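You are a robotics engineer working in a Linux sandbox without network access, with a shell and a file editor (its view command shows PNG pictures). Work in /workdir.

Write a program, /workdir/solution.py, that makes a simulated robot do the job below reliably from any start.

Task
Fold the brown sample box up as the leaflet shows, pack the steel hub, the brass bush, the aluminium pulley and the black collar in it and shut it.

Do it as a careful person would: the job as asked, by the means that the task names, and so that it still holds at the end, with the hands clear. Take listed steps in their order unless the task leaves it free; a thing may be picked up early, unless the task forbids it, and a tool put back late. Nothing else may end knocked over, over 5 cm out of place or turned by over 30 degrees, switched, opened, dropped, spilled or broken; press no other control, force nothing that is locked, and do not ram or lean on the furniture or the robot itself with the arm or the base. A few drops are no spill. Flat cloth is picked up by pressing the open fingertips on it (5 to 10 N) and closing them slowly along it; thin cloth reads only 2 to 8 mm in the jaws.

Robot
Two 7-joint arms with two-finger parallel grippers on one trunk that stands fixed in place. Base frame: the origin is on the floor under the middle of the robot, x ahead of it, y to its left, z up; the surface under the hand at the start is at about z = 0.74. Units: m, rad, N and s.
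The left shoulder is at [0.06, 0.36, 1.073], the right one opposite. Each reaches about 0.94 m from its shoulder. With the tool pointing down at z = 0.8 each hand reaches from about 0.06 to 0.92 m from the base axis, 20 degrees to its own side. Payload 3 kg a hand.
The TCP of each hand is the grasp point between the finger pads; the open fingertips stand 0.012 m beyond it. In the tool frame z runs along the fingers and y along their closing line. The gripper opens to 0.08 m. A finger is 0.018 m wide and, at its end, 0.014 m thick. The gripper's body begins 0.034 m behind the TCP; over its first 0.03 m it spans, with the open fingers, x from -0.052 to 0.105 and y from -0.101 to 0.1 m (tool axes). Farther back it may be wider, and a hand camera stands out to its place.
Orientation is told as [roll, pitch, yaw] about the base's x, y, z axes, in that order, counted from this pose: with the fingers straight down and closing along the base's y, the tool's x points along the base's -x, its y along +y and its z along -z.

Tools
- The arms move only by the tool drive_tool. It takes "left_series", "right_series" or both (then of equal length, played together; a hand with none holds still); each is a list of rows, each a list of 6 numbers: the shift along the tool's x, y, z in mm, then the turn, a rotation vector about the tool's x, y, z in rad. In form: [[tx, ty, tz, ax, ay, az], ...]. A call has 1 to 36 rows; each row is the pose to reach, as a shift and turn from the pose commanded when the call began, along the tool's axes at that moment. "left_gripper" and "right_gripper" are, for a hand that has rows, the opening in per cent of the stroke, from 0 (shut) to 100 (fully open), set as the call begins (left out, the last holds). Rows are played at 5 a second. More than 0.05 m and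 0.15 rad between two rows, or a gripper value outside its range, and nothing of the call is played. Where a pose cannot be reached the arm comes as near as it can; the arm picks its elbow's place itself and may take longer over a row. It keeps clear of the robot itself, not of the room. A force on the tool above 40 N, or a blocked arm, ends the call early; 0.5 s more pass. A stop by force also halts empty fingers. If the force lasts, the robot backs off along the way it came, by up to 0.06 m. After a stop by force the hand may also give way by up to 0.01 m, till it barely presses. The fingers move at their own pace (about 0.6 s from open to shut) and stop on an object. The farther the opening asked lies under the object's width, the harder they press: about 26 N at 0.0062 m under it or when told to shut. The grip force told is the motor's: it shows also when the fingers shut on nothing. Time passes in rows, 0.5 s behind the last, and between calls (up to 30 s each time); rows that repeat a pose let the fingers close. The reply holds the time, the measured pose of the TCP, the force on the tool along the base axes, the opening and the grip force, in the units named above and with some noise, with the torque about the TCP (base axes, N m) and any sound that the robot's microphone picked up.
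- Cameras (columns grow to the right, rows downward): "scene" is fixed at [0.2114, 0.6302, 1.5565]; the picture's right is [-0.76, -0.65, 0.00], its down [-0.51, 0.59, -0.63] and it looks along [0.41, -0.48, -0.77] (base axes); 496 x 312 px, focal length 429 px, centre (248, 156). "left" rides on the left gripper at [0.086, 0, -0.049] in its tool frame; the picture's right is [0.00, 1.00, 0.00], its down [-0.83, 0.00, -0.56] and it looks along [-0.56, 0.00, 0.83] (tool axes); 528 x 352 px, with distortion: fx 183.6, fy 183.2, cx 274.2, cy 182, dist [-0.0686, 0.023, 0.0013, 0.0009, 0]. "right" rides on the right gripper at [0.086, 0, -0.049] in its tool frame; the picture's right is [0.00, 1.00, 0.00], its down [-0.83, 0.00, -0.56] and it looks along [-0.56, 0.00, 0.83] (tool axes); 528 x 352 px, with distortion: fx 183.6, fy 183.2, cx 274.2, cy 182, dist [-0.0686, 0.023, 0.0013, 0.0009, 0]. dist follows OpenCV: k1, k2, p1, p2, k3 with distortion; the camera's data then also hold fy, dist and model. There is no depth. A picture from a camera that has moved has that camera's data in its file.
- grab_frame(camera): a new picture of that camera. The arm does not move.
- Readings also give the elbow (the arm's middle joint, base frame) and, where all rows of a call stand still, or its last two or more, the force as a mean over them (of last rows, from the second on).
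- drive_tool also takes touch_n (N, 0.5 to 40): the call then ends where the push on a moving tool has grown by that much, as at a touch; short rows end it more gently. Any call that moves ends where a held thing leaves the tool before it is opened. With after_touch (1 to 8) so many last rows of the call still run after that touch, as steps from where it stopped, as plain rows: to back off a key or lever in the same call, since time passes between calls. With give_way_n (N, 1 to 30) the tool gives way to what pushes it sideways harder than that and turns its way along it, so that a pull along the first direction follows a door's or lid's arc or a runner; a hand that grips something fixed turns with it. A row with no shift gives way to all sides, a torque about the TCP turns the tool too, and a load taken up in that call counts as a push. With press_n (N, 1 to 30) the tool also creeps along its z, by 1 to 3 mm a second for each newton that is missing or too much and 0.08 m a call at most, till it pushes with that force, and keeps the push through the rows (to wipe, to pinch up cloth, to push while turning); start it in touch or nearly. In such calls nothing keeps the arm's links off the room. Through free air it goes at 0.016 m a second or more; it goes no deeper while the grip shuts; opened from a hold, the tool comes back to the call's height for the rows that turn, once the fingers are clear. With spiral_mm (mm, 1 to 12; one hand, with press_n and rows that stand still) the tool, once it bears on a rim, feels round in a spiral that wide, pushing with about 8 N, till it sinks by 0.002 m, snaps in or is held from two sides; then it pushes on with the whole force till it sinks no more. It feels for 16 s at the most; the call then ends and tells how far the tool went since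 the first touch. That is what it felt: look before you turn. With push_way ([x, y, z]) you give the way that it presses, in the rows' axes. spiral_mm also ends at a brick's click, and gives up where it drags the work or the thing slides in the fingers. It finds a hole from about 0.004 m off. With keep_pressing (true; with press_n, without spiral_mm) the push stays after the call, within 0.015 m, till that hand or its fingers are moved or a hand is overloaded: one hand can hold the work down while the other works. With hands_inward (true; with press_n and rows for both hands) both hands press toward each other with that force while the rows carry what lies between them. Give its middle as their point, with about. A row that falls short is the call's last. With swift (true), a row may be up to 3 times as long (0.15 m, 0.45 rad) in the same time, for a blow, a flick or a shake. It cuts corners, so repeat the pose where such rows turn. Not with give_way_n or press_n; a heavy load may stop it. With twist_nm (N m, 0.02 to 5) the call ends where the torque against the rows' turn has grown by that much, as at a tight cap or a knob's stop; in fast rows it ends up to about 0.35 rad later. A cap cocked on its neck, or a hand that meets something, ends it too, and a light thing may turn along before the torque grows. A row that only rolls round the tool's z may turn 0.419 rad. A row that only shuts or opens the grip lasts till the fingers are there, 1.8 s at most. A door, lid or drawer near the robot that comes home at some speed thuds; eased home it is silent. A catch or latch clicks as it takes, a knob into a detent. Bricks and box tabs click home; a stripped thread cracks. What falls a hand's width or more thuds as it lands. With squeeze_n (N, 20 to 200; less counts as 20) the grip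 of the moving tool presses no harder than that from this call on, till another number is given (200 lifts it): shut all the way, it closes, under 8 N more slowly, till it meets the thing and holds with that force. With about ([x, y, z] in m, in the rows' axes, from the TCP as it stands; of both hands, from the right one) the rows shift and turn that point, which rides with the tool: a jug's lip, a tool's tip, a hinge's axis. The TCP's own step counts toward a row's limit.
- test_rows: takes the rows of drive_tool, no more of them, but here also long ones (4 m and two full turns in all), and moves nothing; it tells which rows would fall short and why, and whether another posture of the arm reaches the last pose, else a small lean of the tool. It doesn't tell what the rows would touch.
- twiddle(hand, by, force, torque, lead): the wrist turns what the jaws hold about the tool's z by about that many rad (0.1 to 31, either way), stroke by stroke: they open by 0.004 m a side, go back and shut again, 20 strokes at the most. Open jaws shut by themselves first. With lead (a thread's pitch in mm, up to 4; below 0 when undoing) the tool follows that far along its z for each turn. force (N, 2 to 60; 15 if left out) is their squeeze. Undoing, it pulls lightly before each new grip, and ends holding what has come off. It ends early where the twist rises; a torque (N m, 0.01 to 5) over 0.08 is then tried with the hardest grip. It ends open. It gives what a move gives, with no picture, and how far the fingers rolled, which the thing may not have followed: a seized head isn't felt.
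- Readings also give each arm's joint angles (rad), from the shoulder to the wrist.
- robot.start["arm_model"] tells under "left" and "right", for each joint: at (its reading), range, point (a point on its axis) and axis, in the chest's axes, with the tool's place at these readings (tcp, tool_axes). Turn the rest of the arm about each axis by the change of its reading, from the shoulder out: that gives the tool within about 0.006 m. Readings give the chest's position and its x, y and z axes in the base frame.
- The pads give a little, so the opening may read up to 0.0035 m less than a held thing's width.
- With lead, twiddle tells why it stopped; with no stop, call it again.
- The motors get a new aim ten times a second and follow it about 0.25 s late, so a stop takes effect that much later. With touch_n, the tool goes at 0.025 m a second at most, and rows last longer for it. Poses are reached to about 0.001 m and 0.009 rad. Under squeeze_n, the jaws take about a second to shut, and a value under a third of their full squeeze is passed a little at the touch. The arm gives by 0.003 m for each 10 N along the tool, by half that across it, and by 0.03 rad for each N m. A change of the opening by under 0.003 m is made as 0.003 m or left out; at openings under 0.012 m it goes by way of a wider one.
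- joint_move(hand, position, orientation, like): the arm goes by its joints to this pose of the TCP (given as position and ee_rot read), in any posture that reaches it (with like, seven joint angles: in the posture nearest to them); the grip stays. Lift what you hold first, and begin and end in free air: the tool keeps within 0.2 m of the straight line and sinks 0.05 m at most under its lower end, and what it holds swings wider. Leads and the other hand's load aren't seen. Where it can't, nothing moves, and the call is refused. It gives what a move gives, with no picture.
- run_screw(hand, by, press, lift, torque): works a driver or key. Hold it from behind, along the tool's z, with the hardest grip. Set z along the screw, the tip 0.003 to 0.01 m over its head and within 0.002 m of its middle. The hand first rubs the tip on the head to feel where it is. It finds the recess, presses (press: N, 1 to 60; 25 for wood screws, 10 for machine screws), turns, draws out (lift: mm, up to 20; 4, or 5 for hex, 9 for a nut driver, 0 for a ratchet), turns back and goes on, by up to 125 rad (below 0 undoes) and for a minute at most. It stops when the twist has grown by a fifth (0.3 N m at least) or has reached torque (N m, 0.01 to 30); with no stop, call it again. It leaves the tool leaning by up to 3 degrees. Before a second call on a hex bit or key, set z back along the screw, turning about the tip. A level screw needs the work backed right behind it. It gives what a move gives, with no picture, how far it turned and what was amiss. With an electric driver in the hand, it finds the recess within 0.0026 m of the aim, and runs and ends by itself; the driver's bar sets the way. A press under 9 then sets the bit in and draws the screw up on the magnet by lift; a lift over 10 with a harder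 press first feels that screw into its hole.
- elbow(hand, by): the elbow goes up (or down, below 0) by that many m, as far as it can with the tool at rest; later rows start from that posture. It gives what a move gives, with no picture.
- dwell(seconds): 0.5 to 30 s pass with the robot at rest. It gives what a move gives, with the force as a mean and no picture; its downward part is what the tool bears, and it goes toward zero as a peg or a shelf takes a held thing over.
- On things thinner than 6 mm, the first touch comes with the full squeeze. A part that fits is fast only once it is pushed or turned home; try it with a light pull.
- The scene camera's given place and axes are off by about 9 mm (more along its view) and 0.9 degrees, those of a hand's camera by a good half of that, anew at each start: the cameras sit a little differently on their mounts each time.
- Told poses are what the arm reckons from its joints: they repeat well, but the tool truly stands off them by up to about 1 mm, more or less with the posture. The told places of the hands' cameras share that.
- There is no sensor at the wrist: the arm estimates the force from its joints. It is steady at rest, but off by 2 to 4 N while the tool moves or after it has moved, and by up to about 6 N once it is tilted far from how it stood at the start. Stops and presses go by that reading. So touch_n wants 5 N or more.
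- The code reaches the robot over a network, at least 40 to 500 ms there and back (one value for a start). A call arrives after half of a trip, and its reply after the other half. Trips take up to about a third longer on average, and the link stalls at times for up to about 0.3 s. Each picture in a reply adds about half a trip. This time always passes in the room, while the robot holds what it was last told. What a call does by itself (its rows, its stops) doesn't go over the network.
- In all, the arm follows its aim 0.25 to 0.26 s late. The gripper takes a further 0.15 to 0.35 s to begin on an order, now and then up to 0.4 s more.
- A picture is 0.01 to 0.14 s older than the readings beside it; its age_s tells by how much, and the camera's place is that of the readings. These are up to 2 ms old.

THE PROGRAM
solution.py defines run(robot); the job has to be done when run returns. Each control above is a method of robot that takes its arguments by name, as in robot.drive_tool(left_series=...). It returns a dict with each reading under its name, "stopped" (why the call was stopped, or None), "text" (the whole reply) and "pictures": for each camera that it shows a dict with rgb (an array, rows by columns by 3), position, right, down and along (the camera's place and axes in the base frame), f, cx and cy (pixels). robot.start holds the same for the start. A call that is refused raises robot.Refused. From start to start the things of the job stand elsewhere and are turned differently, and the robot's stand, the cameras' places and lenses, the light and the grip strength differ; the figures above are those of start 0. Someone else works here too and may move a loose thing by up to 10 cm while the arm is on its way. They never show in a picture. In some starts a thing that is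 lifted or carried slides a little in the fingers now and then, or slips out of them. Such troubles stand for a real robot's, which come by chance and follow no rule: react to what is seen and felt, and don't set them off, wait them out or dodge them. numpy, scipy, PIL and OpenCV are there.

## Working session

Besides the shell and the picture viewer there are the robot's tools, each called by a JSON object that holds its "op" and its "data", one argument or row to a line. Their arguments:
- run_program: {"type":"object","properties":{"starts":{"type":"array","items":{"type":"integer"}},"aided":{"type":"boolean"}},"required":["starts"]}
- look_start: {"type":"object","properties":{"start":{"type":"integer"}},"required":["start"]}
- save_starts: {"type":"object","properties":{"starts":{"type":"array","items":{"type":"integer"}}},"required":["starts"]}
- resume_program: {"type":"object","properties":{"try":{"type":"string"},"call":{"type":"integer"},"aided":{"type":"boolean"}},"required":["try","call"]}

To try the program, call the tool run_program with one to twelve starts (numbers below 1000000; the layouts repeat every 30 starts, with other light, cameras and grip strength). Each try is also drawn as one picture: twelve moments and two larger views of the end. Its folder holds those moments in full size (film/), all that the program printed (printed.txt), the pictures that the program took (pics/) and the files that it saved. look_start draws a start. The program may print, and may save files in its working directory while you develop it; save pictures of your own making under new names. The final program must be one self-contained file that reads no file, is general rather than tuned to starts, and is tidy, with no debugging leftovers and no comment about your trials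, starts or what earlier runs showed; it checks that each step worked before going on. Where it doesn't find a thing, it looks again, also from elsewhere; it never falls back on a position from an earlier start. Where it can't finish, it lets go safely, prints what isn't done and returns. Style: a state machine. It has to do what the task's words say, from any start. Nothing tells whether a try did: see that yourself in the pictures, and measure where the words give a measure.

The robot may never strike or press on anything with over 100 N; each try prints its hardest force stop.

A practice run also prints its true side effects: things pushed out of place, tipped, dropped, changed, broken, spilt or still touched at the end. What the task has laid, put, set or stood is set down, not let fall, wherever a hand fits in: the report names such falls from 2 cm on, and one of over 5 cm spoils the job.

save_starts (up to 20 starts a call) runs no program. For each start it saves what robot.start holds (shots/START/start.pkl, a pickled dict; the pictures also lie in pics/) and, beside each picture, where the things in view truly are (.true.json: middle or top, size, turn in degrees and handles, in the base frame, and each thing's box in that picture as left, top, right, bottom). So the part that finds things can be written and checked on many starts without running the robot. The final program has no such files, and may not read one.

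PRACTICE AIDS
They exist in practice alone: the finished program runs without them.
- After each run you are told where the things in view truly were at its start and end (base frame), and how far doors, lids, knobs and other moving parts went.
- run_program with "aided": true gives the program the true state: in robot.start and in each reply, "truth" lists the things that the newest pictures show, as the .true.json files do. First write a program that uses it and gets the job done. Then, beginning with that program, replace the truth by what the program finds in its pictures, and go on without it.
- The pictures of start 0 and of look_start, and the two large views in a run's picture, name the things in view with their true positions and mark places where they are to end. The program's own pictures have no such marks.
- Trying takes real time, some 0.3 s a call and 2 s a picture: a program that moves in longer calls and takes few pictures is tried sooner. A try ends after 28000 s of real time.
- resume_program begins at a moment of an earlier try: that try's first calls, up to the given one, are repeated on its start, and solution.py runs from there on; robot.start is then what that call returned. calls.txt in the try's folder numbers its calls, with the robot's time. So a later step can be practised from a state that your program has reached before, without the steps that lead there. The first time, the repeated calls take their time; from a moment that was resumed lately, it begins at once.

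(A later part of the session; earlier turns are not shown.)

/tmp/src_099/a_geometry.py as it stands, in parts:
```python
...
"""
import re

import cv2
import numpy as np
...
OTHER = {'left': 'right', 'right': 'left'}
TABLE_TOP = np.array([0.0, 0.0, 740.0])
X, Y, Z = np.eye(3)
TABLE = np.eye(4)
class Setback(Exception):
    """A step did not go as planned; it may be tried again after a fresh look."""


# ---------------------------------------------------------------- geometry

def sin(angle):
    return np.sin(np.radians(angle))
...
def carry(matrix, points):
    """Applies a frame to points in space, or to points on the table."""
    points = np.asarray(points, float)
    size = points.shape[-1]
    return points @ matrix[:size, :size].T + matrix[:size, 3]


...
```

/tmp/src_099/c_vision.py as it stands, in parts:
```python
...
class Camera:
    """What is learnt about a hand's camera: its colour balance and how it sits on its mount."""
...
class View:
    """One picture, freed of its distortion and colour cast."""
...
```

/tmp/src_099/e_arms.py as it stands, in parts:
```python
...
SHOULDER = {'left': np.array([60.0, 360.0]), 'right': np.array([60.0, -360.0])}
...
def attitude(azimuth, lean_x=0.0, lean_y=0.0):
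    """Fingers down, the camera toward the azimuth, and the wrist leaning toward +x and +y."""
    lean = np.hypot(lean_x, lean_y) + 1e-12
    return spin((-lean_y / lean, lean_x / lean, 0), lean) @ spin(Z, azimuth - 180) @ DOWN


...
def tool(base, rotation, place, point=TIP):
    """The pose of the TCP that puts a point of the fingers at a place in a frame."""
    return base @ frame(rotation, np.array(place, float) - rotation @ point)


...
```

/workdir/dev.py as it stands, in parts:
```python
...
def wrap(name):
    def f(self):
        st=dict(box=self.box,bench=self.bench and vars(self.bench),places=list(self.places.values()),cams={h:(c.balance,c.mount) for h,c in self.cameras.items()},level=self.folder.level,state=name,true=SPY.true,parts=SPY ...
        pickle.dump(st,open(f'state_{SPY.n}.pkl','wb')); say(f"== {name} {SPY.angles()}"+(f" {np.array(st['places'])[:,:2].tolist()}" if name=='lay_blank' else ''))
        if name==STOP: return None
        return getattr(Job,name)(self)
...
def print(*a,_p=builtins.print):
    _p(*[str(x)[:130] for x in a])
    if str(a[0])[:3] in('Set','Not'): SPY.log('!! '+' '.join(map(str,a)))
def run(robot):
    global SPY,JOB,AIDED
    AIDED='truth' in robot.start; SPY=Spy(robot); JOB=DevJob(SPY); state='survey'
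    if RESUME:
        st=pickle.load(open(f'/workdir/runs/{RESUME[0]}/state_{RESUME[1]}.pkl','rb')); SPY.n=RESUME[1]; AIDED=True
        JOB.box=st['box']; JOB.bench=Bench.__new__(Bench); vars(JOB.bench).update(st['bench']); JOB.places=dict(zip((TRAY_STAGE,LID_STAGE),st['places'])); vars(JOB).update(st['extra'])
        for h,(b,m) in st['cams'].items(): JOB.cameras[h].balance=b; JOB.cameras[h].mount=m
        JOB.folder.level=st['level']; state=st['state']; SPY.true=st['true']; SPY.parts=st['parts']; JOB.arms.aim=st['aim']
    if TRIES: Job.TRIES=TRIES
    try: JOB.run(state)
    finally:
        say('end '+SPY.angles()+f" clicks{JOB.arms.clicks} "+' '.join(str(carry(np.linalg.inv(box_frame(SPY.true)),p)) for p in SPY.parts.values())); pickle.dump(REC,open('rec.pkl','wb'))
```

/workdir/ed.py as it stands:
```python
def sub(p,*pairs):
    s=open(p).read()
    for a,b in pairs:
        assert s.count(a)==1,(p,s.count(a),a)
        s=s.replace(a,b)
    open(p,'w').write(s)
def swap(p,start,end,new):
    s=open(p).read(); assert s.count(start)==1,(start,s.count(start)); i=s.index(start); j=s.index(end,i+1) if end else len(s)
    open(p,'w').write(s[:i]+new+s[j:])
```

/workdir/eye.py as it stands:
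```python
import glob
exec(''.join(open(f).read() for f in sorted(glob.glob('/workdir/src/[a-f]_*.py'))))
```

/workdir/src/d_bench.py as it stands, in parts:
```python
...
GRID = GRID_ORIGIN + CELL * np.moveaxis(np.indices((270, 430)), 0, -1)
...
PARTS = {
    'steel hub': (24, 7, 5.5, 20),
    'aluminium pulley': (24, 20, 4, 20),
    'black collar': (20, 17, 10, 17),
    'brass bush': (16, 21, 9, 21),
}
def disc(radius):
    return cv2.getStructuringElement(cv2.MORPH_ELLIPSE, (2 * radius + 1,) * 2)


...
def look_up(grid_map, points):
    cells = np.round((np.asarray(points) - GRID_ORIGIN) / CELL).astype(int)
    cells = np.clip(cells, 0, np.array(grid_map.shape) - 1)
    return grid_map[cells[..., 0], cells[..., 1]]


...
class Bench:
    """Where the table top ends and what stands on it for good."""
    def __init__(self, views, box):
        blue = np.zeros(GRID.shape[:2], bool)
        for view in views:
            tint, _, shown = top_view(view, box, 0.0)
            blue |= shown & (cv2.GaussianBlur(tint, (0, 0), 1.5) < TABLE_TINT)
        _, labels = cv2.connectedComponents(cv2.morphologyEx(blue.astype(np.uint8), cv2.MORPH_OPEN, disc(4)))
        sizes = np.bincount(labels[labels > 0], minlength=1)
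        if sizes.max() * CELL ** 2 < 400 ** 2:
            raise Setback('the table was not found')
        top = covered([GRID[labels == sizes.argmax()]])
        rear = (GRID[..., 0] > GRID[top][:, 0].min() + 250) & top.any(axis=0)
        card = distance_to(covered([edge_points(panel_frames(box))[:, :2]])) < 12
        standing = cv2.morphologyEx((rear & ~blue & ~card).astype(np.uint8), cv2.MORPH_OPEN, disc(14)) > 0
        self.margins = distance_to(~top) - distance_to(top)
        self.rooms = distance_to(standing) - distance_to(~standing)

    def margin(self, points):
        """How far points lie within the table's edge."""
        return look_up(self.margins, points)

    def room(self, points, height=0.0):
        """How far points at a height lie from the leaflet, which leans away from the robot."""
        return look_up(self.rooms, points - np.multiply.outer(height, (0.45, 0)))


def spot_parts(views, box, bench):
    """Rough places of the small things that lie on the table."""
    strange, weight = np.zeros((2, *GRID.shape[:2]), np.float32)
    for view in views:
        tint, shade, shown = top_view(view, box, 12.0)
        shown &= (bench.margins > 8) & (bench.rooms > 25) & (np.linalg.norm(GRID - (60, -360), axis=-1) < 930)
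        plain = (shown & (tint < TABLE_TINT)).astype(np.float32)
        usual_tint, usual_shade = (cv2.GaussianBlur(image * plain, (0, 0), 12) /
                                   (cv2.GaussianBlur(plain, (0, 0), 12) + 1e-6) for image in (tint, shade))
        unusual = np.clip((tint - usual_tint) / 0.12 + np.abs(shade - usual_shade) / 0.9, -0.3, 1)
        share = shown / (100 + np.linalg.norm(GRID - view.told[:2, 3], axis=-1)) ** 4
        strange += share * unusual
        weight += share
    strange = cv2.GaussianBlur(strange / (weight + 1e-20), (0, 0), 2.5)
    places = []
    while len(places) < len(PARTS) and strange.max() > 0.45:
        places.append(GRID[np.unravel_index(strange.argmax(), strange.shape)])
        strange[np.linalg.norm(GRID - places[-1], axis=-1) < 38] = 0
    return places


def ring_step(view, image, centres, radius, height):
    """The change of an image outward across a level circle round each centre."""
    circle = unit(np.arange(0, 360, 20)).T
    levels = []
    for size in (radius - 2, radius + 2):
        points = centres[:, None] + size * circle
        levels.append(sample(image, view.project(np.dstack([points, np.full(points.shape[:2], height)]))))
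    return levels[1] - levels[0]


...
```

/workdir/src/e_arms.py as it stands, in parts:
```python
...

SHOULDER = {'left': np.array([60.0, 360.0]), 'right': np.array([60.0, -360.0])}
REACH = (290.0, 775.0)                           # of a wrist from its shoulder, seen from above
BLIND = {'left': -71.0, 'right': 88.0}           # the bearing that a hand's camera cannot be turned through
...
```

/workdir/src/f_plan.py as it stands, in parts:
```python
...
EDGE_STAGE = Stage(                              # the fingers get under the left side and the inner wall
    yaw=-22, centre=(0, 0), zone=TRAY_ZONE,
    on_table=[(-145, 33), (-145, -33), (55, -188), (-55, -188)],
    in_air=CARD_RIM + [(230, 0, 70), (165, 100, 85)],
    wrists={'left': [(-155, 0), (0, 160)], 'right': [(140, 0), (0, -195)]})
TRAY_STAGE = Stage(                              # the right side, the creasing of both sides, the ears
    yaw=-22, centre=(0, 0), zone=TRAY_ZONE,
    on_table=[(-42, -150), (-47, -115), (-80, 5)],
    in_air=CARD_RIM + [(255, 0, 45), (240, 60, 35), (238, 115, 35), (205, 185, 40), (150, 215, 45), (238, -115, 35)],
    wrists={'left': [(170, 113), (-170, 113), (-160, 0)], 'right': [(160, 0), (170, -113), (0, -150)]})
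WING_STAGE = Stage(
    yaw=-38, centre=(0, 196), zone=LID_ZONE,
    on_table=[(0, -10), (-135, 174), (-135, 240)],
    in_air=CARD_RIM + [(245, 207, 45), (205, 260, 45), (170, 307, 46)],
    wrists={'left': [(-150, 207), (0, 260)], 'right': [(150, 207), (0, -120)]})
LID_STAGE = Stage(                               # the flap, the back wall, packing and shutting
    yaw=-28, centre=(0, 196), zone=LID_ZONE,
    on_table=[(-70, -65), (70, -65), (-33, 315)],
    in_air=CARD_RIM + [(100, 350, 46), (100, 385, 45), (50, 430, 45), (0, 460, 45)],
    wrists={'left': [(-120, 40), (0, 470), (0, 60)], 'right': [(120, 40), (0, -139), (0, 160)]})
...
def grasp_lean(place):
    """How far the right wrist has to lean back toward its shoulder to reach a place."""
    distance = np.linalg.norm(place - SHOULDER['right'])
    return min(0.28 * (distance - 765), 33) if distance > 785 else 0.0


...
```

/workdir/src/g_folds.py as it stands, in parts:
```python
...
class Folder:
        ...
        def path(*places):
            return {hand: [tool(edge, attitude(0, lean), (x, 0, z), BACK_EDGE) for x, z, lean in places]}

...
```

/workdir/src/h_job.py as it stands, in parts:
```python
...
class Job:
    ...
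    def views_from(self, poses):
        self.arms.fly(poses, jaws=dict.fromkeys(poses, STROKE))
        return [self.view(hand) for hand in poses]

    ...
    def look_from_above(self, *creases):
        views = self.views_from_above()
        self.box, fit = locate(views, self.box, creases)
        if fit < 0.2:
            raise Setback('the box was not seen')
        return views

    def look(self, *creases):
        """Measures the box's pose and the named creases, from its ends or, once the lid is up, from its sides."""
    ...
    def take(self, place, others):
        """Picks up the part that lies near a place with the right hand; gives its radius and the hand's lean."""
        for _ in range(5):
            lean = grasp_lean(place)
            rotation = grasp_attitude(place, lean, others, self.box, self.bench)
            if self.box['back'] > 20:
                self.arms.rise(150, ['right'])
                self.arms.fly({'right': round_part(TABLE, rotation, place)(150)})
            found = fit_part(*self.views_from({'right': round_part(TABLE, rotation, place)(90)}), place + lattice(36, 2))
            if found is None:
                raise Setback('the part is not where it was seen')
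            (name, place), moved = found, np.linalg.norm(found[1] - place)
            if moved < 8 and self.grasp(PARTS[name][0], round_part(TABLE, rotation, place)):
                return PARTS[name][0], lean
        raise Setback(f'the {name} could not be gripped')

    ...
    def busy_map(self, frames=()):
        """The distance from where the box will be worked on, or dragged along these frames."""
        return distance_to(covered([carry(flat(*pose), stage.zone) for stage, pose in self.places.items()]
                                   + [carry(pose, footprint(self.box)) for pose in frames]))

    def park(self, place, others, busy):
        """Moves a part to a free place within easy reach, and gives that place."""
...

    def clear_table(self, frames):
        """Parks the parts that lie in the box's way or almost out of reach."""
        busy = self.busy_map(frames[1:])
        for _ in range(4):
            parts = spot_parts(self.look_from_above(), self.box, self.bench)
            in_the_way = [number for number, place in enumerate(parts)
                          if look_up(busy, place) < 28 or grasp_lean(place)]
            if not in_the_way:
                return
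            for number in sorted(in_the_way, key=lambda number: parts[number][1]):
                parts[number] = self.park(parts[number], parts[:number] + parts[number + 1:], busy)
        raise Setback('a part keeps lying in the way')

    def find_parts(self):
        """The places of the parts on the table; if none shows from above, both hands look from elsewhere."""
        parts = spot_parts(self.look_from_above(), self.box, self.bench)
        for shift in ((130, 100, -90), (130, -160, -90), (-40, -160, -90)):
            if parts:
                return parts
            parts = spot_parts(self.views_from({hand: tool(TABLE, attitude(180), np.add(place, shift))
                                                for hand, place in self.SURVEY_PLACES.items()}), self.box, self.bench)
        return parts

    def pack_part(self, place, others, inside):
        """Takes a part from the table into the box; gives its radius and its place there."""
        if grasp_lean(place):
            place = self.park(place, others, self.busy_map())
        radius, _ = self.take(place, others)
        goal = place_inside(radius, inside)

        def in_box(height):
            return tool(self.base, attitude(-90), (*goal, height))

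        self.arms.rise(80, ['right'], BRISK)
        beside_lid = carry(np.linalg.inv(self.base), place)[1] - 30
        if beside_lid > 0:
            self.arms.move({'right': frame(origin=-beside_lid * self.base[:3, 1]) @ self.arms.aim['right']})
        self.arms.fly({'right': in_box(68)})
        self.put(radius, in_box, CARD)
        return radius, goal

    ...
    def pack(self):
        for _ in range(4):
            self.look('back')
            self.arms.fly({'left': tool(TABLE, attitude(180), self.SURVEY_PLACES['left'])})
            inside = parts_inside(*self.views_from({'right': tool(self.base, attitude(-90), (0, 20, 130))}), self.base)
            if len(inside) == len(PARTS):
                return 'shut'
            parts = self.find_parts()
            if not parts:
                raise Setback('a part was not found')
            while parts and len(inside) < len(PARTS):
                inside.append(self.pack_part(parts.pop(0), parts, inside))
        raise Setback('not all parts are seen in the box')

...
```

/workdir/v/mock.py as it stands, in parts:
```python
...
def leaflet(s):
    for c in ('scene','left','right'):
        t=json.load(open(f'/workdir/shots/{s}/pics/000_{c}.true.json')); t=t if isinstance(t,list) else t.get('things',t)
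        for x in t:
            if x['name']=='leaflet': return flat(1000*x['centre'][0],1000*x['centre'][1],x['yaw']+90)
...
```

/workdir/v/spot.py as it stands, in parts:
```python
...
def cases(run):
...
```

```bash
cd /workdir && cat > /tmp/e3.py <<'E'
from ed import *
sub('src/f_plan.py',("yaw=-38, centre","yaw=-36, centre"),("yaw=-28, centre","yaw=-25, centre"))
sub('src/d_bench.py',("""        standing = cv2.morphologyEx((rear & ~blue & ~card).astype(np.uint8), cv2.MORPH_OPEN, disc(14)) > 0
""","""        other = (rear & ~blue & ~card).astype(np.uint8)
        standing = other & cv2.dilate(cv2.morphologyEx(other, cv2.MORPH_OPEN, disc(14)), disc(6)) > 0
"""),("    while len(places) < len(PARTS) and strange.max() > 0.45:","    while len(places) < 2 * len(PARTS) and strange.max() > 0.45:"),
("(np.linalg.norm(GRID - (60, -360), axis=-1) < 930)","(np.linalg.norm(GRID - SHOULDER['right'], axis=-1) < 930)"))
sub('src/e_arms.py',("SHOULDER = {'left': np.array([60.0, 360.0]), 'right': np.array([60.0, -360.0])}\n",""))
sub('src/a_geometry.py',("TABLE_TOP = ","SHOULDER = {'left': np.array([60.0, 360.0]), 'right': np.array([60.0, -360.0])}\nTABLE_TOP = "),
('''tried again after a fresh look."""
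''','''tried again after a fresh look."""


class Missing(Setback):
    """A close look shows no part where one was seen from afar."""
'''))
sub('src/h_job.py',("raise Setback('the part is not where it was seen')","raise Missing('the part is not where it was seen')"))
swap('src/h_job.py','    def clear_table(self','    def pack_part(self','''    def clear_table(self, frames):
        """Parks the parts that lie in the box's way or almost out of reach."""
        busy, empty = self.busy_map(frames[1:]), []
        for _ in range(6):
            parts = [place for place in spot_parts(self.look_from_above(), self.box, self.bench)
                     if sum(np.linalg.norm(place - other) < 20 for other in empty) < 2]
            in_the_way = [number for number, place in enumerate(parts)
                          if look_up(busy, place) < 28 or grasp_lean(place)]
            if not in_the_way:
                return
            for number in sorted(in_the_way, key=lambda number: parts[number][1]):
                try:
                    parts[number] = self.park(parts[number], parts[:number] + parts[number + 1:], busy)
                except Missing:
                    empty.append(parts[number])
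                    break
        raise Setback('a part keeps lying in the way')

    def find_parts(self):
        """The places of the parts on the table; if none shows from above, both hands look from elsewhere."""
        parts = spot_parts(self.look_from_above(), self.box, self.bench)
        for shift in ((130, 100, -90), (130, -160, -90), (-40, -160, -90)):
            if parts:
                return parts
            parts = spot_parts(self.views_from({hand: tool(TABLE, attitude(180), np.add(place, shift))
                                                for hand, place in self.SURVEY_PLACES.items()}), self.box, self.bench)
        return parts

''')
sub('src/h_job.py',("""                inside.append(self.pack_part(parts.pop(0), parts, inside))
""","""                with suppress(Missing):
                    inside.append(self.pack_part(parts.pop(0), parts, inside))
"""),("        for _ in range(4):\n            self.look('back')","        for _ in range(5):\n            self.look('back')"))
sub('src/a_geometry.py',("import re\n","import re\nfrom contextlib import suppress\n"))
sub('dev.py',("JOB.places=dict(zip((TRAY_STAGE,LID_STAGE),st['places']))","JOB.places=dict(zip((EDGE_STAGE,TRAY_STAGE,WING_STAGE,LID_STAGE),st['places']))"),("np.array(st['places'])[:,:2].tolist()","np.array(st['places'],int).tolist()"))
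E
python3 /tmp/e3.py; python3 v/spot.py 099_start{9,14,17,1,2,6,10,20,21} | cut -c1-200; python3 - <<'E'
import sys; sys.path.insert(0,'/workdir/v')
from mock import *
import pickle
for run,s in (('099_start5',5),('099_start6',6),('099_start20',20),('099_start2',2)):
    R=pickle.load(open(f'/workdir/runs/{run}/rec.pkl','rb')); r=next(r for r in R if r['kind']=='calib'); st=pickle.load(open(glob.glob(f'/workdir/runs/{run}/state_2[0-9].pkl')[0],'rb'))
    V=[]
    for h,p in r['pics'][:2]:
        c=Camera(); c.balance,c.mount=st['cams'][h]; V.append(View(c,p))
    b=Bench(V,r['true']); L=leaflet(s); print(s,b.room(carry(L,[(-96.5,y) for y in (-210,-150,0,150,210)])),b.room(carry(L,[(-60,-210),(0,-210),(96,-210)])))
E
```

```text
099_start9 28 false [884.  16.] [836. -44.] missed
099_start9 31 false [884.   4.] [836. -44.] missed
099_start9 69 false [644. 272.] [640. 232.] [660. 308.] missed
099_start9 72 false [644. 272.] [640. 232.] [660. 308.] missed
099_start9 80 false [644. 272.] [640. 232.] [660. 308.] missed
099_start9 83 false [644. 272.] [640. 232.] [660. 308.] missed
099_start14 26 false [ 592. -236.] [740. -32.] [ 540. -108.] missed ('brass', array([725., -28.])) ('alumi', array([ 577., -236.])) ('black', array([ 526., -103.]))
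099_start1 26 false [ 916. -388.] [628. -32.] [ 876. -388.] missed
099_start1 29 false [ 932. -392.] missed
099_start1 32 false [628. -36.] [ 932. -392.] missed
099_start1 102 false [ 932. -392.] missed
099_start1 116 false [ 936. -392.] missed
099_start1 119 false [ 936. -392.] missed
099_start1 132 false [ 932. -392.] missed
099_start1 154 false [ 932. -392.] missed
099_start2 28 false [892. -36.] [ 704. -444.] missed
099_start2 31 false [888. -36.] missed
099_start2 64 false [888. -36.] missed
099_start2 77 false [892. -36.] missed
099_start2 100 false [892. -40.] missed
099_start2 290 false [888. -36.] missed
099_start2 304 false [892. -40.] missed
099_start2 443 false [892. -36.] missed
099_start2 504 false [892. -36.] missed ('steel', array([382., -64.])) ('brass', array([ 445., -103.])) ('alumi', array([ 414., -152.]))
099_start6 29 false [ 940. -384.] missed
099_start6 32 false [ 940. -384.] missed
099_start6 93 false [ 940. -384.] missed
099_start6 255 false [ 940. -384.] missed
099_start6 405 false [ 936. -384.] missed
099_start6 421 false [ 940. -384.] missed
099_start21 28 false [ 928. -312.] [864.  60.] missed
099_start21 31 false [ 928. -316.] [864.  60.] missed
099_start21 91 false [ 928. -316.] [864.  60.] missed
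099_start21 106 false [ 928. -316.] [864.  60.] missed
099_start21 128 false [ 928. -312.] [864.  60.] [ 856. -344.] missed
099_start21 314 false [ 928. -316.] [864.  60.] missed
099_start21 330 false [ 928. -316.] [864.  60.] missed
5 [ 9.  4. -4.  4.  4.] [4. 4. 4.]
6 [ 9. -4. -4.  4.  4.] [ -4.  -4. -45.]
20 [ 9. -4.  4.  4.  6.] [ -6.  -4. -16.]
2 [ 9.  4. -4. -4.  6.] [-4. -4.  4.]
```

```bash
cd /workdir && cat > v/spot2.py <<'E'
from spot import *
import inspect
src=open('/workdir/src/d_bench.py').read(); i=src.index('def spot_parts'); j=src.index('def ring_step')
exec(src[i:j].replace("places.append(GRID[np.unravel_index(strange.argmax(), strange.shape)])","places.append(GRID[np.unravel_index(strange.argmax(), strange.shape)]); ST.append(strange.max())").replace('> 0.45','> 0.3'))
tr={n:[] for n in PARTS}; fa=[]
for run in sys.argv[1:]:
    for k,(r,V,b) in enumerate(cases(run)):
        if (run,k>1)==('099_start9',True) or r['n']==26 or run=='099_start5' and r['n']>290: continue
        ST=[]; P=spot_parts(V,r['true'],b); T=np.array([p[:2] for p in r['parts'].values()]); D=np.linalg.norm(np.array(P).reshape(-1,1,2)-T,axis=-1)
        for p,s,d in zip(P,ST,D):
            if d.min()<12: tr[list(r['parts'])[d.argmin()]].append(s)
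            else: fa.append((round(float(s),2),run[9:],*p.astype(int).tolist(),int(b.margin(p)),int(b.room(p))))
for n,v in tr.items(): print(n,len(v),np.percentile(v,[0,5,50]).round(2)*100)
seen=set()
for f in sorted(fa,reverse=True):
    key=(f[1],f[2]//30,f[3]//30)
    if key not in seen and f[0]>.38: print(f,end=' '); seen.add(key)
E
python3 v/spot2.py 099_start{9,14,17,1,2,5,6,10,20,21}
```

```text
steel hub 76 [96. 96. 97.]
aluminium pulley 76 [98. 98. 99.]
black collar 77 [91. 91. 93.]
brass bush 76 [91. 94. 96.]
(0.64, '21', 928, -316, 25, 35) (0.53, '21', 864, 60, 100, 46) (0.49, '6', 940, -384, 19, 39) (0.49, '5', 704, -396, 16, 264) (0.49, '2', 892, -36, 52, 48) (0.49, '1', 936, -392, 16, 43) (0.47, '2', 704, -444, 16, 248) (0.47, '1', 628, -36, 268, 245) (0.46, '9', 884, 16, 76, 43) (0.45, '9', 876, -36, 84, 67) (0.45, '9', 868, -20, 92, 50) (0.45, '9', 836, -44, 124, 51) (0.45, '21', 856, -344, 16, 112) (0.44, '6', 772, -204, 200, 200) (0.44, '2', 888, -440, 16, 63) (0.44, '2', 852, -28, 92, 40) (0.44, '2', 852, -32, 92, 44) (0.44, '2', 732, -444, 16, 220) (0.44, '2', 672, -444, 16, 280) (0.43, '9', 908, -24, 52, 48) (0.43, '5', 668, -396, 16, 300) (0.42, '5', 600, -396, 16, 368) (0.42, '5', 596, -396, 16, 372) (0.42, '10', 764, -228, 180, 192) (0.41, '6', 840, -392, 16, 140) (0.41, '5', 912, -36, 44, 40) (0.41, '5', 652, -396, 16, 316) (0.41, '21', 816, -344, 16, 152) (0.41, '20', 744, -396, 16, 220) (0.4, '9', 912, -52, 48, 44) (0.4, '6', 836, -392, 16, 144) (0.4, '5', 848, -392, 16, 119) (0.4, '20', 628, -396, 16, 336) (0.4, '1', 848, -40, 116, 31) (0.4, '1', 660, -144, 264, 244) (0.39, '6', 680, -48, 272, 142) (0.39, '5', 836, -392, 16, 131) (0.39, '21', 756, -56, 204, 152) (0.39, '2', 852, -440, 16, 99) (0.39, '2', 632, -444, 16, 320) (0.39, '1', 892,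 -392, 16, 84) 
```

```bash
cd /workdir && python3 - <<'E'
from ed import *
sub('src/d_bench.py',("    while len(places) < 2 * len(PARTS) and strange.max() > 0.45:","    while strange.max() > 0.72:"))
E
sed -n '/^def refine/,$p' src/c_vision.py; ./mk.sh dev 'TRIES=3'
```

```text
def refine(views, box, keys, cameras=(), reaches=(7, 3, 2)):
    """Fits the named values, and the mounts of the given cameras, to the edges in the views.

    Gives the box and the share of its outline that lies on an edge.
    """
    spread = np.array([50.0] * len(keys) + [4, 4, 4, 0.5, 0.5, 0.5] * len(cameras))
    prior = np.array([box[key] for key in keys] + [0.0] * 6 * len(cameras))
    values = np.concatenate([prior[:len(keys)]] + [camera.mount for camera in cameras])

    def misses(trial, found):
        frames = panel_frames({**box, **dict(zip(keys, trial))})
        mounts = dict(zip(cameras, trial[len(keys):].reshape(-1, 6)))
        return np.concatenate([
            ((view.project(edge_points(frames, chosen), mounts.get(view.camera)) - pixels) * normals).sum(axis=1)
            for view, (chosen, pixels, normals) in zip(views, found)])

    for reach in reaches:
        found, sought = zip(*(matches(view, box, reach) for view in views))
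        values = least_squares(lambda trial: np.append(misses(trial, found), 2 * (trial - prior) / spread), values,
                               loss='soft_l1', f_scale=reach / 5, max_nfev=15).x
        box = {**box, **dict(zip(keys, values))}
        for camera, mount in zip(cameras, values[len(keys):].reshape(-1, 6)):
            camera.mount = mount
    return box, (np.abs(misses(values, found)) < 1.5).sum() / max(sum(sought), 50)


def find_blank(views):
    """The flat blank, wherever it lies."""
    def score(box):
        return overlap(views, box)

    guesses = [climb(score, new_box(520, y, yaw), POSE, (40, 20)) for y in (50, 300) for yaw in range(0, 360, 60)]
    box, _ = climb(score, max(guesses, key=lambda guess: guess[1])[0], POSE, (10, 5, 2.5))
    return box


def locate(views, expected, creases=()):
    """The box near where it is expected, with the angles of the named creases measured anew."""
    def score(trial):
        return overlap(views, trial) - sum(abs(trial[name] - expected[name]) for name in creases)

    box = expected
    for _ in range(2):
        box, _ = climb(score, box, POSE, (16, 8, 4, 2))
        for name in creases:
            box = max(({**box, name: angle} for angle in (box[name], *range(0, 115, 6))), key=score)
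    return refine(views, box, POSE + tuple(creases))
```

{"op": "run_program", "data": {
  "starts": [1,2,5,6,9,10,14,17,20,21],
  "aided": true
}}

```text
start 1: the program ran to its end; ended at 1486 s after 571 calls; force stops 0; side effects: none; picture: runs/101_start1/film.png
truly, at the start (base frame, m): brown sample box middle [0.664, 0.223, 0.741], turned 13.0 degrees; steel hub middle [0.481, -0.196, 0.75], turned 3.0 degrees; brown sample box inside top [0.664, 0.225, 0.743], turned 13.0 degrees; brass bush middle [0.643, 0.001, 0.75], turned -10.0 degrees; aluminium pulley middle [0.643, -0.072, 0.75], turned -78.0 degrees; black collar middle [0.503, 0.011, 0.748], turned 73.0 degrees; brown sample box left back ear middle [0.534, 0.296, 0.741], turned to 0.0 degrees (shut 90.0, open 0.0); brown sample box left side middle [0.556, 0.198, 0.741], turned to 0.0 degrees (shut 90.0, open 0.0); brown sample box left lid wing middle [0.522, 0.395, 0.741], turned to 0.0 degrees (shut 90.0, open 0.0); brown sample box left front ear middle [0.579, 0.099, 0.741], turned to -0.0 degrees (shut 90.0, open 0.0); brown sample box back wall middle [0.641, 0.321, 0.741], turned to -0.0 degrees (shut 90.0, open 0.0); brown sample box lid middle [0.62, 0.415, 0.741], turned to 0.0 degrees (shut 90.0, open 0.0); brown sample box inner wall middle [0.699, 0.072, 0.741], turned to 0.0 degrees (shut 90.0, open 0.0); brown sample box wall top middle [0.693, 0.098, 0.741], turned to -0.0 degrees (shut 90.0, open 0.0); brown sample box front wall middle [0.687, 0.125, 0.741], turned to -0.0 degrees (shut 90.0, open 0.0); brown sample box lid flap middle [0.6, 0.503, 0.741], turned to 0.0 degrees (shut 90.0, open 0.0)
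truly, at the end (base frame, m): brown sample box middle [0.58, -0.13, 0.755], turned -9.0 degrees; steel hub middle [0.452, -0.26, 0.75], turned 3.0 degrees; brown sample box inside top [0.581, -0.129, 0.757], turned -9.0 degrees; brass bush middle [0.686, -0.192, 0.75], turned -5.0 degrees; aluminium pulley middle [0.698, -0.128, 0.75], turned -78.0 degrees; black collar middle [0.749, -0.066, 0.748], turned 73.0 degrees; brown sample box right lid wing middle [0.691, 0.055, 0.773], turned to 94.7 degrees (shut 90.0, open 0.0); brown sample box lid middle [0.61, 0.061, 0.755], turned to -12.5 degrees (shut 90.0, open 0.0); brown sample box lid flap middle [0.624, 0.148, 0.748], turned to 30.2 degrees (shut 90.0, open 0.0); brown sample box left lid wing middle [0.531, 0.08, 0.773], turned to 92.7 degrees (shut 90.0, open 0.0); brown sample box back wall middle [0.596, -0.032, 0.769], turned to -8.9 degrees (shut 90.0, open 0.0); brown sample box right back ear middle [0.652, -0.07, 0.794], turned to 83.5 degrees (shut 90.0, open 0.0); brown sample box left back ear middle [0.53, -0.051, 0.794], turned to 83.3 degrees (shut 90.0, open 0.0); brown sample box right side middle [0.667, -0.148, 0.779], turned to 85.1 degrees (shut 90.0, open 0.0); brown sample box left side middle [0.492, -0.121, 0.779], turned to 84.3 degrees (shut 90.0, open 0.0); leaflet middle [0.958, 0.165, 0.873], turned -90.0 degrees
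truly, parts that move: brown sample box left back ear turns from 90 (shut) to 0 (open) degrees: 0 at the start, -13.2 to 142.1 on the way, 83.3 at the end; brown sample box left side turns from 90 (shut) to 0 (open) degrees: 0 at the start, 0 to 142.3 on the way, 84.3 at the end; brown sample box left lid wing turns from 90 (shut) to 0 (open) degrees: 0 at the start, 0 to 155.5 on the way, 92.7 at the end; brown sample box left front ear turns from 90 (shut) to 0 (open) degrees: -0 at the start, -12.9 to 142.6 on the way, 83.9 at the end; brown sample box back wall turns from 90 (shut) to 0 (open) degrees: -0 at the start, -9 to 6.1 on the way, -8.9 at the end; brown sample box lid turns from 90 (shut) to 0 (open) degrees: 0 at the start, -32.3 to 15 on the way, -12.5 at the end; brown sample box inner wall turns from 90 (shut) to 0 (open) degrees: 0 at the start, 0 to 122.3 on the way, 65.7 at the end; brown sample box wall top turns from 90 (shut) to 0 (open) degrees: -0 at the start, -0.2 to 58.5 on the way, 27.2 at the end
Setback while locking the inner wall: the left hand fell short
Setback while folding the flap: the flap stands at 37 degrees
Setback while folding the back wall up: the front wall was not gripped
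Setback while folding the back wall up: the front wall was not gripped
Setback while folding the back wall up: the aluminium pulley could not be gripped
Not done: folding the back wall up, packing the parts, shutting the lid
[571] end Ls84 Rs85 Lf84 Rf83 Lb83 Rb84 F22 Top27 In66 B-9 Lid-12 Lw93 Rw95 Fl30 clicks0 [-106.5 -147.7   10. ] [114.  -44.1  10.

start 2: the program ran to its end; ended at 944 s after 384 calls; force stops 2, the hardest at 61 N; side effects: none; picture: runs/101_start2/film.png
truly, at the start (base frame, m): brown sample box middle [0.477, 0.178, 0.741], turned -12.0 degrees; steel hub middle [0.376, -0.114, 0.75], turned 135.0 degrees; brown sample box inside top [0.478, 0.18, 0.743], turned -12.0 degrees; brass bush middle [0.52, -0.146, 0.75], turned 39.0 degrees; aluminium pulley middle [0.689, -0.07, 0.75], turned 175.0 degrees; black collar middle [0.48, -0.245, 0.748], turned 100.0 degrees; brown sample box right lid wing middle [0.618, 0.352, 0.741], turned to 0.0 degrees (shut 90.0, open 0.0); leaflet middle [0.8, 0.218, 0.873], turned -79.0 degrees; brown sample box right back ear middle [0.607, 0.253, 0.741], turned to 0.0 degrees (shut 90.0, open 0.0); brown sample box lid middle [0.519, 0.37, 0.741], turned to 0.0 degrees (shut 90.0, open 0.0); brown sample box back wall middle [0.499, 0.277, 0.741], turned to -0.0 degrees (shut 90.0, open 0.0); brown sample box lid flap middle [0.539, 0.459, 0.741], turned to 0.0 degrees (shut 90.0, open 0.0); brown sample box right side middle [0.586, 0.155, 0.741], turned to 0.0 degrees (shut 90.0, open 0.0); brown sample box left lid wing middle [0.422, 0.394, 0.741], turned to 0.0 degrees (shut 90.0, open 0.0); brown sample box left back ear middle [0.391, 0.3, 0.741], turned to 0.0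 degrees (shut 90.0, open 0.0); brown sample box inner wall middle [0.444, 0.027, 0.741], turned to 0.0 degrees (shut 90.0, open 0.0)
truly, at the end (base frame, m): brown sample box middle [0.449, 0.027, 0.742], turned -25.0 degrees; steel hub middle [0.345, -0.247, 0.75], turned 135.0 degrees; brown sample box inside top [0.449, 0.029, 0.743], turned -25.0 degrees; brass bush middle [0.581, -0.179, 0.75], turned 40.0 degrees; aluminium pulley middle [0.689, -0.07, 0.75], turned 175.0 degrees; black collar middle [0.501, -0.266, 0.748], turned 101.0 degrees; brown sample box inner wall middle [0.412, -0.052, 0.793], turned to 70.7 degrees (shut 90.0, open 0.0); brown sample box lid middle [0.531, 0.205, 0.741], turned to 0.0 degrees (shut 90.0, open 0.0); brown sample box wall top middle [0.403, -0.072, 0.781], turned to 38.3 degrees (shut 90.0, open 0.0); brown sample box lid flap middle [0.569, 0.288, 0.742], turned to 0.4 degrees (shut 90.0, open 0.0); brown sample box left lid wing middle [0.441, 0.25, 0.742], turned to 0.1 degrees (shut 90.0, open 0.0); brown sample box right front ear middle [0.47, -0.067, 0.768], turned to 83.3 degrees (shut 90.0, open 0.0); brown sample box front wall middle [0.41, -0.057, 0.759], turned to 47.8 degrees (shut 90.0, open 0.0); brown sample box left front ear middle [0.362, -0.017, 0.768], turned to 84.0 degrees (shut 90.0, open 0.0); brown sample box left back ear middle [0.424, 0.122, 0.768], turned to 84.1 degrees (shut 90.0, open 0.0); brown sample box back wall middle [0.491, 0.119, 0.742], turned to -0.0 degrees (shut 90.0, open 0.0)
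truly, parts that move: brown sample box right lid wing turns from 90 (shut) to 0 (open) degrees: 0 at the start, 0 to 0.1 on the way, 0.1 at the end; brown sample box right back ear turns from 90 (shut) to 0 (open) degrees: 0 at the start, -16.6 to 144.1 on the way, 84.8 at the end; brown sample box lid turns from 90 (shut) to 0 (open) degrees: 0 at the start, 0 to 1.4 on the way, 0 at the end; brown sample box back wall turns from 90 (shut) to 0 (open) degrees: -0 at the start, -0.9 to 6.1 on the way, -0 at the end; brown sample box lid flap turns from 90 (shut) to 0 (open) degrees: 0 at the start, 0 to 0.4 on the way, 0.4 at the end; brown sample box right side turns from 90 (shut) to 0 (open) degrees: 0 at the start, 0 to 143.6 on the way, 85.7 at the end; brown sample box left lid wing turns from 90 (shut) to 0 (open) degrees: 0 at the start, 0 to 0.1 on the way, 0.1 at the end; brown sample box left back ear turns from 90 (shut) to 0 (open) degrees: 0 at the start, -12.9 to 143.8 on the way, 84.1 at the end
Setback while locking the inner wall: the front stands at 51 degrees
Setback while locking the inner wall: stopped in row 3 (right hand): the force on the tool passed its limit at 61 N (the readings 
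Setback while locking the inner wall: stopped in row 2 (right hand): the force on the tool passed its limit at 58 N (the readings 
Not done: locking the inner wall, folding the wings, folding the flap, folding the back wall up, packing the parts, shutting the lid
[384] end Ls85 Rs86 Lf84 Rf83 Lb84 Rb85 F48 Top38 In71 clicks0 [  21.  -292.2   10. ] [ 206.6 -131.3   10. ] [258.9  13.   10. ] [

start 5: the program ran to its end; ended at 1655 s after 693 calls; force stops 0; side effects: none; picture: runs/101_start5/film.png
truly, at the start (base frame, m): brown sample box middle [0.514, 0.131, 0.741], turned -15.0 degrees; steel hub middle [0.658, -0.061, 0.75], turned 53.0 degrees; brown sample box inside top [0.515, 0.133, 0.743], turned -15.0 degrees; brass bush middle [0.573, -0.067, 0.75], turned -66.0 degrees; aluminium pulley middle [0.755, -0.118, 0.75], turned -179.0 degrees; black collar middle [0.671, -0.18, 0.748], turned -173.0 degrees; brown sample box right back ear middle [0.647, 0.2, 0.741], turned to 0.0 degrees (shut 90.0, open 0.0); brown sample box right side middle [0.622, 0.103, 0.741], turned to 0.0 degrees (shut 90.0, open 0.0); brown sample box right lid wing middle [0.662, 0.298, 0.741], turned to 0.0 degrees (shut 90.0, open 0.0); brown sample box back wall middle [0.54, 0.228, 0.741], turned to -0.0 degrees (shut 90.0, open 0.0); leaflet middle [0.869, 0.213, 0.873], turned -103.0 degrees; brown sample box lid middle [0.564, 0.321, 0.741], turned to 0.0 degrees (shut 90.0, open 0.0); brown sample box right front ear middle [0.596, 0.004, 0.741], turned to -0.0 degrees (shut 90.0, open 0.0); brown sample box left back ear middle [0.433, 0.256, 0.741], turned to 0.0 degrees (shut 90.0, open 0.0); brown sample box lid flap middle [0.587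, 0.409, 0.741], turned to 0.0 degrees (shut 90.0, open 0.0); brown sample box front wall middle [0.489, 0.033, 0.741], turned to -0.0 degrees (shut 90.0, open 0.0)
truly, at the end (base frame, m): brown sample box left lid wing middle [0.419, -0.094, 0.77], turned to 90.2 degrees (shut 90.0, open 0.0); brown sample box right lid wing middle [0.567, -0.161, 0.771], turned to 95.5 degrees (shut 90.0, open 0.0); brown sample box left side middle [0.414, -0.094, 0.766], turned to 89.2 degrees (shut 90.0, open 0.0); brown sample box right side middle [0.572, -0.166, 0.766], turned to 89.2 degrees (shut 90.0, open 0.0); brown sample box lid middle [0.495, -0.125, 0.789], turned to 91.0 degrees (shut 90.0, open 0.0); brown sample box back wall middle [0.525, -0.06, 0.766], turned to 89.6 degrees (shut 90.0, open 0.0); brown sample box wall top middle [0.462, -0.197, 0.79], turned to 79.5 degrees (shut 90.0, open 0.0); brown sample box inner wall middle [0.464, -0.193, 0.767], turned to 99.5 degrees (shut 90.0, open 0.0); brown sample box front wall middle [0.461, -0.2, 0.766], turned to 89.5 degrees (shut 90.0, open 0.0)
truly, parts that move: brown sample box right back ear turns from 90 (shut) to 0 (open) degrees: 0 at the start, -16.7 to 141.7 on the way, 89.5 at the end; brown sample box right side turns from 90 (shut) to 0 (open) degrees: 0 at the start, 0 to 143.6 on the way, 89.2 at the end; brown sample box right lid wing turns from 90 (shut) to 0 (open) degrees: 0 at the start, 0 to 160 on the way, 95.5 at the end; brown sample box back wall turns from 90 (shut) to 0 (open) degrees: -0 at the start, -1 to 90.5 on the way, 89.6 at the end; brown sample box lid turns from 90 (shut) to 0 (open) degrees: 0 at the start, -0.3 to 91 on the way, 91 at the end; brown sample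 box right front ear turns from 90 (shut) to 0 (open) degrees: -0 at the start, -16.4 to 140.2 on the way, 89.6 at the end; brown sample box left back ear turns from 90 (shut) to 0 (open) degrees: 0 at the start, -13.5 to 142.6 on the way, 89.5 at the end; brown sample box lid flap turns from 90 (shut) to 0 (open) degrees: 0 at the start, 0 to 104.6 on the way, 89.1 at the end
Setback while locking the inner wall: the left hand fell short
The box is folded, packed and shut.
[693] end Ls89 Rs89 Lf90 Rf90 Lb90 Rb90 F90 Top80 In100 B90 Lid91 Lw90 Rw96 Fl89 clicks2 [ 35.2 -28.   13. ] [-39.   30.4  13. ] [

start 6: the program ran to its end; ended at 1907 s after 826 calls; force stops 0; side effects: none; picture: runs/101_start6/film.png
truly, at the start (base frame, m): brown sample box middle [0.568, 0.298, 0.741], turned 168.0 degrees; steel hub middle [0.537, -0.09, 0.75], turned 76.0 degrees; brown sample box inside top [0.568, 0.296, 0.743], turned 168.0 degrees; brass bush middle [0.825, -0.072, 0.75], turned 110.0 degrees; aluminium pulley middle [0.708, -0.077, 0.75], turned 73.0 degrees; black collar middle [0.642, -0.183, 0.748], turned -103.0 degrees; brown sample box left side middle [0.677, 0.275, 0.741], turned to 0.0 degrees (shut 90.0, open 0.0); brown sample box front wall middle [0.589, 0.396, 0.741], turned to -0.0 degrees (shut 90.0, open 0.0); brown sample box back wall middle [0.548, 0.199, 0.741], turned to -0.0 degrees (shut 90.0, open 0.0); brown sample box left front ear middle [0.697, 0.376, 0.741], turned to -0.0 degrees (shut 90.0, open 0.0); brown sample box left back ear middle [0.656, 0.177, 0.741], turned to 0.0 degrees (shut 90.0, open 0.0); brown sample box wall top middle [0.594, 0.423, 0.741], turned to -0.0 degrees (shut 90.0,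 open 0.0); brown sample box lid flap middle [0.51, 0.016, 0.741], turned to 0.0 degrees (shut 90.0, open 0.0); brown sample box right side middle [0.46, 0.32, 0.741], turned to 0.0 degrees (shut 90.0, open 0.0); brown sample box inner wall middle [0.6, 0.45, 0.741], turned to 0.0 degrees (shut 90.0, open 0.0); leaflet middle [0.891, 0.212, 0.873], turned -91.0 degrees
truly, at the end (base frame, m): brown sample box left lid wing middle [0.455, -0.062, 0.771], turned to 90.1 degrees (shut 90.0, open 0.0); brown sample box right lid wing middle [0.606, -0.122, 0.771], turned to 94.9 degrees (shut 90.0, open 0.0); brown sample box right side middle [0.611, -0.127, 0.766], turned to 89.2 degrees (shut 90.0, open 0.0); brown sample box left side middle [0.449, -0.064, 0.766], turned to 89.2 degrees (shut 90.0, open 0.0); brown sample box lid middle [0.533, -0.09, 0.789], turned to 91.7 degrees (shut 90.0, open 0.0); brown sample box back wall middle [0.558, -0.024, 0.766], turned to 88.5 degrees (shut 90.0, open 0.0); brown sample box wall top middle [0.503, -0.164, 0.79], turned to 75.1 degrees (shut 90.0, open 0.0); brown sample box inner wall middle [0.505, -0.16, 0.768], turned to 103.7 degrees (shut 90.0, open 0.0); brown sample box front wall middle [0.502, -0.167, 0.766], turned to 89.6 degrees (shut 90.0, open 0.0); leaflet middle [0.891, 0.212, 0.873], turned -91.0 degrees
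truly, parts that move: brown sample box left side turns from 90 (shut) to 0 (open) degrees: 0 at the start, 0 to 144 on the way, 89.2 at the end; brown sample box front wall turns from 90 (shut) to 0 (open) degrees: -0 at the start, -0.1 to 91.8 on the way, 89.6 at the end; brown sample box back wall turns from 90 (shut) to 0 (open) degrees: -0 at the start, -1 to 90.5 on the way, 88.5 at the end; brown sample box left front ear turns from 90 (shut) to 0 (open) degrees: -0 at the start, -17.4 to 143.6 on the way, 89.6 at the end; brown sample box left back ear turns from 90 (shut) to 0 (open) degrees: 0 at the start, -17.8 to 142.2 on the way, 89.5 at the end; brown sample box wall top turns from 90 (shut) to 0 (open) degrees: -0 at the start, -0.2 to 79.4 on the way, 75.1 at the end; brown sample box lid flap turns from 90 (shut) to 0 (open) degrees: 0 at the start, 0 to 102.7 on the way, 88.2 at the end; brown sample box right side turns from 90 (shut) to 0 (open) degrees: 0 at the start, 0 to 142.4 on the way, 89.2 at the end
Setback while laying the blank ready: stopped in row 4 (right hand): the held thing left the tool; the commanded pose is now the m
Setback while packing the parts: stopped in row 4 (right hand): the held thing left the tool; the commanded pose is now the measur
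Setback while shutting the lid: the left and right hand could not get to its place
The box is folded, packed and shut.
[826] end Ls89 Rs89 Lf90 Rf90 Lb90 Rb90 F90 Top75 In104 B88 Lid92 Lw90 Rw95 Fl88 clicks2 [-35.1  28.6  13. ] [ 38.3 -27.6  13. ] [

start 9: the program ran to its end; ended at 2190 s after 828 calls; force stops 1, the hardest at 40 N; side effects: none; picture: runs/101_start9/film.png
truly, at the start (base frame, m): brown sample box middle [0.452, 0.194, 0.741], turned -25.0 degrees; steel hub middle [0.704, -0.156, 0.75], turned 147.0 degrees; brown sample box inside top [0.453, 0.196, 0.743], turned -25.0 degrees; brass bush middle [0.403, -0.143, 0.75], turned 119.0 degrees; aluminium pulley middle [0.577, -0.17, 0.75], turned 48.0 degrees; black collar middle [0.485, 0.004, 0.748], turned -44.0 degrees; brown sample box right side middle [0.553, 0.147, 0.741], turned to 0.0 degrees (shut 90.0, open 0.0); brown sample box back wall middle [0.495, 0.285, 0.741], turned to -0.0 degrees (shut 90.0, open 0.0); brown sample box right back ear middle [0.595, 0.238, 0.741], turned to 0.0 degrees (shut 90.0, open 0.0); brown sample box front wall middle [0.41, 0.103, 0.741], turned to -0.0 degrees (shut 90.0, open 0.0); brown sample box right front ear middle [0.509, 0.055, 0.741], turned to -0.0 degrees (shut 90.0, open 0.0); brown sample box wall top middle [0.398, 0.078, 0.741], turned to -0.0 degrees (shut 90.0, open 0.0); brown sample box left side middle [0.352, 0.241, 0.741], turned to 0.0 degrees (shut 90.0, open 0.0); brown sample box left back ear middle [0.394, 0.331, 0.741], turned to 0.0 degrees (shut 90.0, open 0.0); brown sample box lid middle [0.535, 0.372, 0.741], turned to 0.0 degrees (shut 90.0, open 0.0); brown sample box right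 lid wing middle [0.627, 0.333, 0.741], turned to 0.0 degrees (shut 90.0, open 0.0)
truly, at the end (base frame, m): brown sample box right lid wing middle [0.51, -0.133, 0.77], turned to 92.6 degrees (shut 90.0, open 0.0); brown sample box left lid wing middle [0.361, -0.069, 0.77], turned to 91.3 degrees (shut 90.0, open 0.0); brown sample box right side middle [0.514, -0.139, 0.766], turned to 89.3 degrees (shut 90.0, open 0.0); brown sample box left side middle [0.354, -0.071, 0.766], turned to 89.3 degrees (shut 90.0, open 0.0); brown sample box lid middle [0.437, -0.098, 0.789], turned to 93.3 degrees (shut 90.0, open 0.0); brown sample box back wall middle [0.465, -0.033, 0.766], turned to 87.4 degrees (shut 90.0, open 0.0); brown sample box wall top middle [0.405, -0.172, 0.79], turned to 79.5 degrees (shut 90.0, open 0.0); brown sample box inner wall middle [0.407, -0.169, 0.767], turned to 99.5 degrees (shut 90.0, open 0.0); brown sample box front wall middle [0.404, -0.175, 0.766], turned to 89.5 degrees (shut 90.0, open 0.0); leaflet middle [0.799, 0.222, 0.873], turned -99.0 degrees
truly, parts that move: brown sample box right side turns from 90 (shut) to 0 (open) degrees: 0 at the start, 0 to 143.4 on the way, 89.3 at the end; brown sample box back wall turns from 90 (shut) to 0 (open) degrees: -0 at the start, -0.9 to 90.6 on the way, 87.4 at the end; brown sample box right back ear turns from 90 (shut) to 0 (open) degrees: 0 at the start, -16.2 to 140.2 on the way, 89.4 at the end; brown sample box front wall turns from 90 (shut) to 0 (open) degrees: -0 at the start, -0.2 to 91.9 on the way, 89.5 at the end; brown sample box right front ear turns from 90 (shut) to 0 (open) degrees: -0 at the start, -15.5 to 141.3 on the way, 89.6 at the end; brown sample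 box wall top turns from 90 (shut) to 0 (open) degrees: -0 at the start, -0.2 to 80.3 on the way, 79.5 at the end; brown sample box left side turns from 90 (shut) to 0 (open) degrees: 0 at the start, 0 to 141.2 on the way, 89.3 at the end; brown sample box left back ear turns from 90 (shut) to 0 (open) degrees: 0 at the start, -10.7 to 141.4 on the way, 89.4 at the end
Setback while packing the parts: stopped in row 5 (right hand): the held thing left the tool; the commanded pose is now the measur
Setback while shutting the lid: the left and right hand could not get to its place
Setback while shutting the lid: stopped in row 1 (left hand): the force on the tool passed its limit at 40 N (the readings are fro
The box is folded, packed and shut.
[828] end Ls89 Rs89 Lf90 Rf90 Lb89 Rb89 F90 Top80 In100 B87 Lid93 Lw91 Rw93 Fl86 clicks2 [-34.7  28.5  13. ] [ 38.  -29.6  13. ] [

start 10: the program ran to its end; ended at 1691 s after 749 calls; force stops 0; side effects: none; picture: runs/101_start10/film.png
truly, at the start (base frame, m): brown sample box middle [0.658, 0.276, 0.741], turned 157.0 degrees; steel hub middle [0.614, -0.221, 0.75], turned 62.0 degrees; brown sample box inside top [0.658, 0.275, 0.743], turned 157.0 degrees; brass bush middle [0.824, -0.016, 0.75], turned 143.0 degrees; aluminium pulley middle [0.8, -0.243, 0.75], turned 126.0 degrees; black collar middle [0.628, -0.142, 0.748], turned -124.0 degrees; brown sample box right back ear middle [0.518, 0.226, 0.741], turned to 0.0 degrees (shut 90.0, open 0.0); brown sample box right side middle [0.556, 0.319, 0.741], turned to 0.0 degrees (shut 90.0, open 0.0); brown sample box lid flap middle [0.548, 0.011, 0.741], turned to 0.0 degrees (shut 90.0, open 0.0); brown sample box back wall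 middle [0.62, 0.183, 0.741], turned to -0.0 degrees (shut 90.0, open 0.0); brown sample box right lid wing middle [0.489, 0.131, 0.741], turned to 0.0 degrees (shut 90.0, open 0.0); brown sample box right front ear middle [0.596, 0.413, 0.741], turned to -0.0 degrees (shut 90.0, open 0.0); brown sample box lid middle [0.583, 0.095, 0.741], turned to 0.0 degrees (shut 90.0, open 0.0); brown sample box front wall middle [0.697, 0.369, 0.741], turned to -0.0 degrees (shut 90.0, open 0.0); brown sample box left lid wing middle [0.674, 0.054, 0.741], turned to 0.0 degrees (shut 90.0, open 0.0); brown sample box wall top middle [0.708, 0.395, 0.741], turned to -0.0 degrees (shut 90.0, open 0.0)
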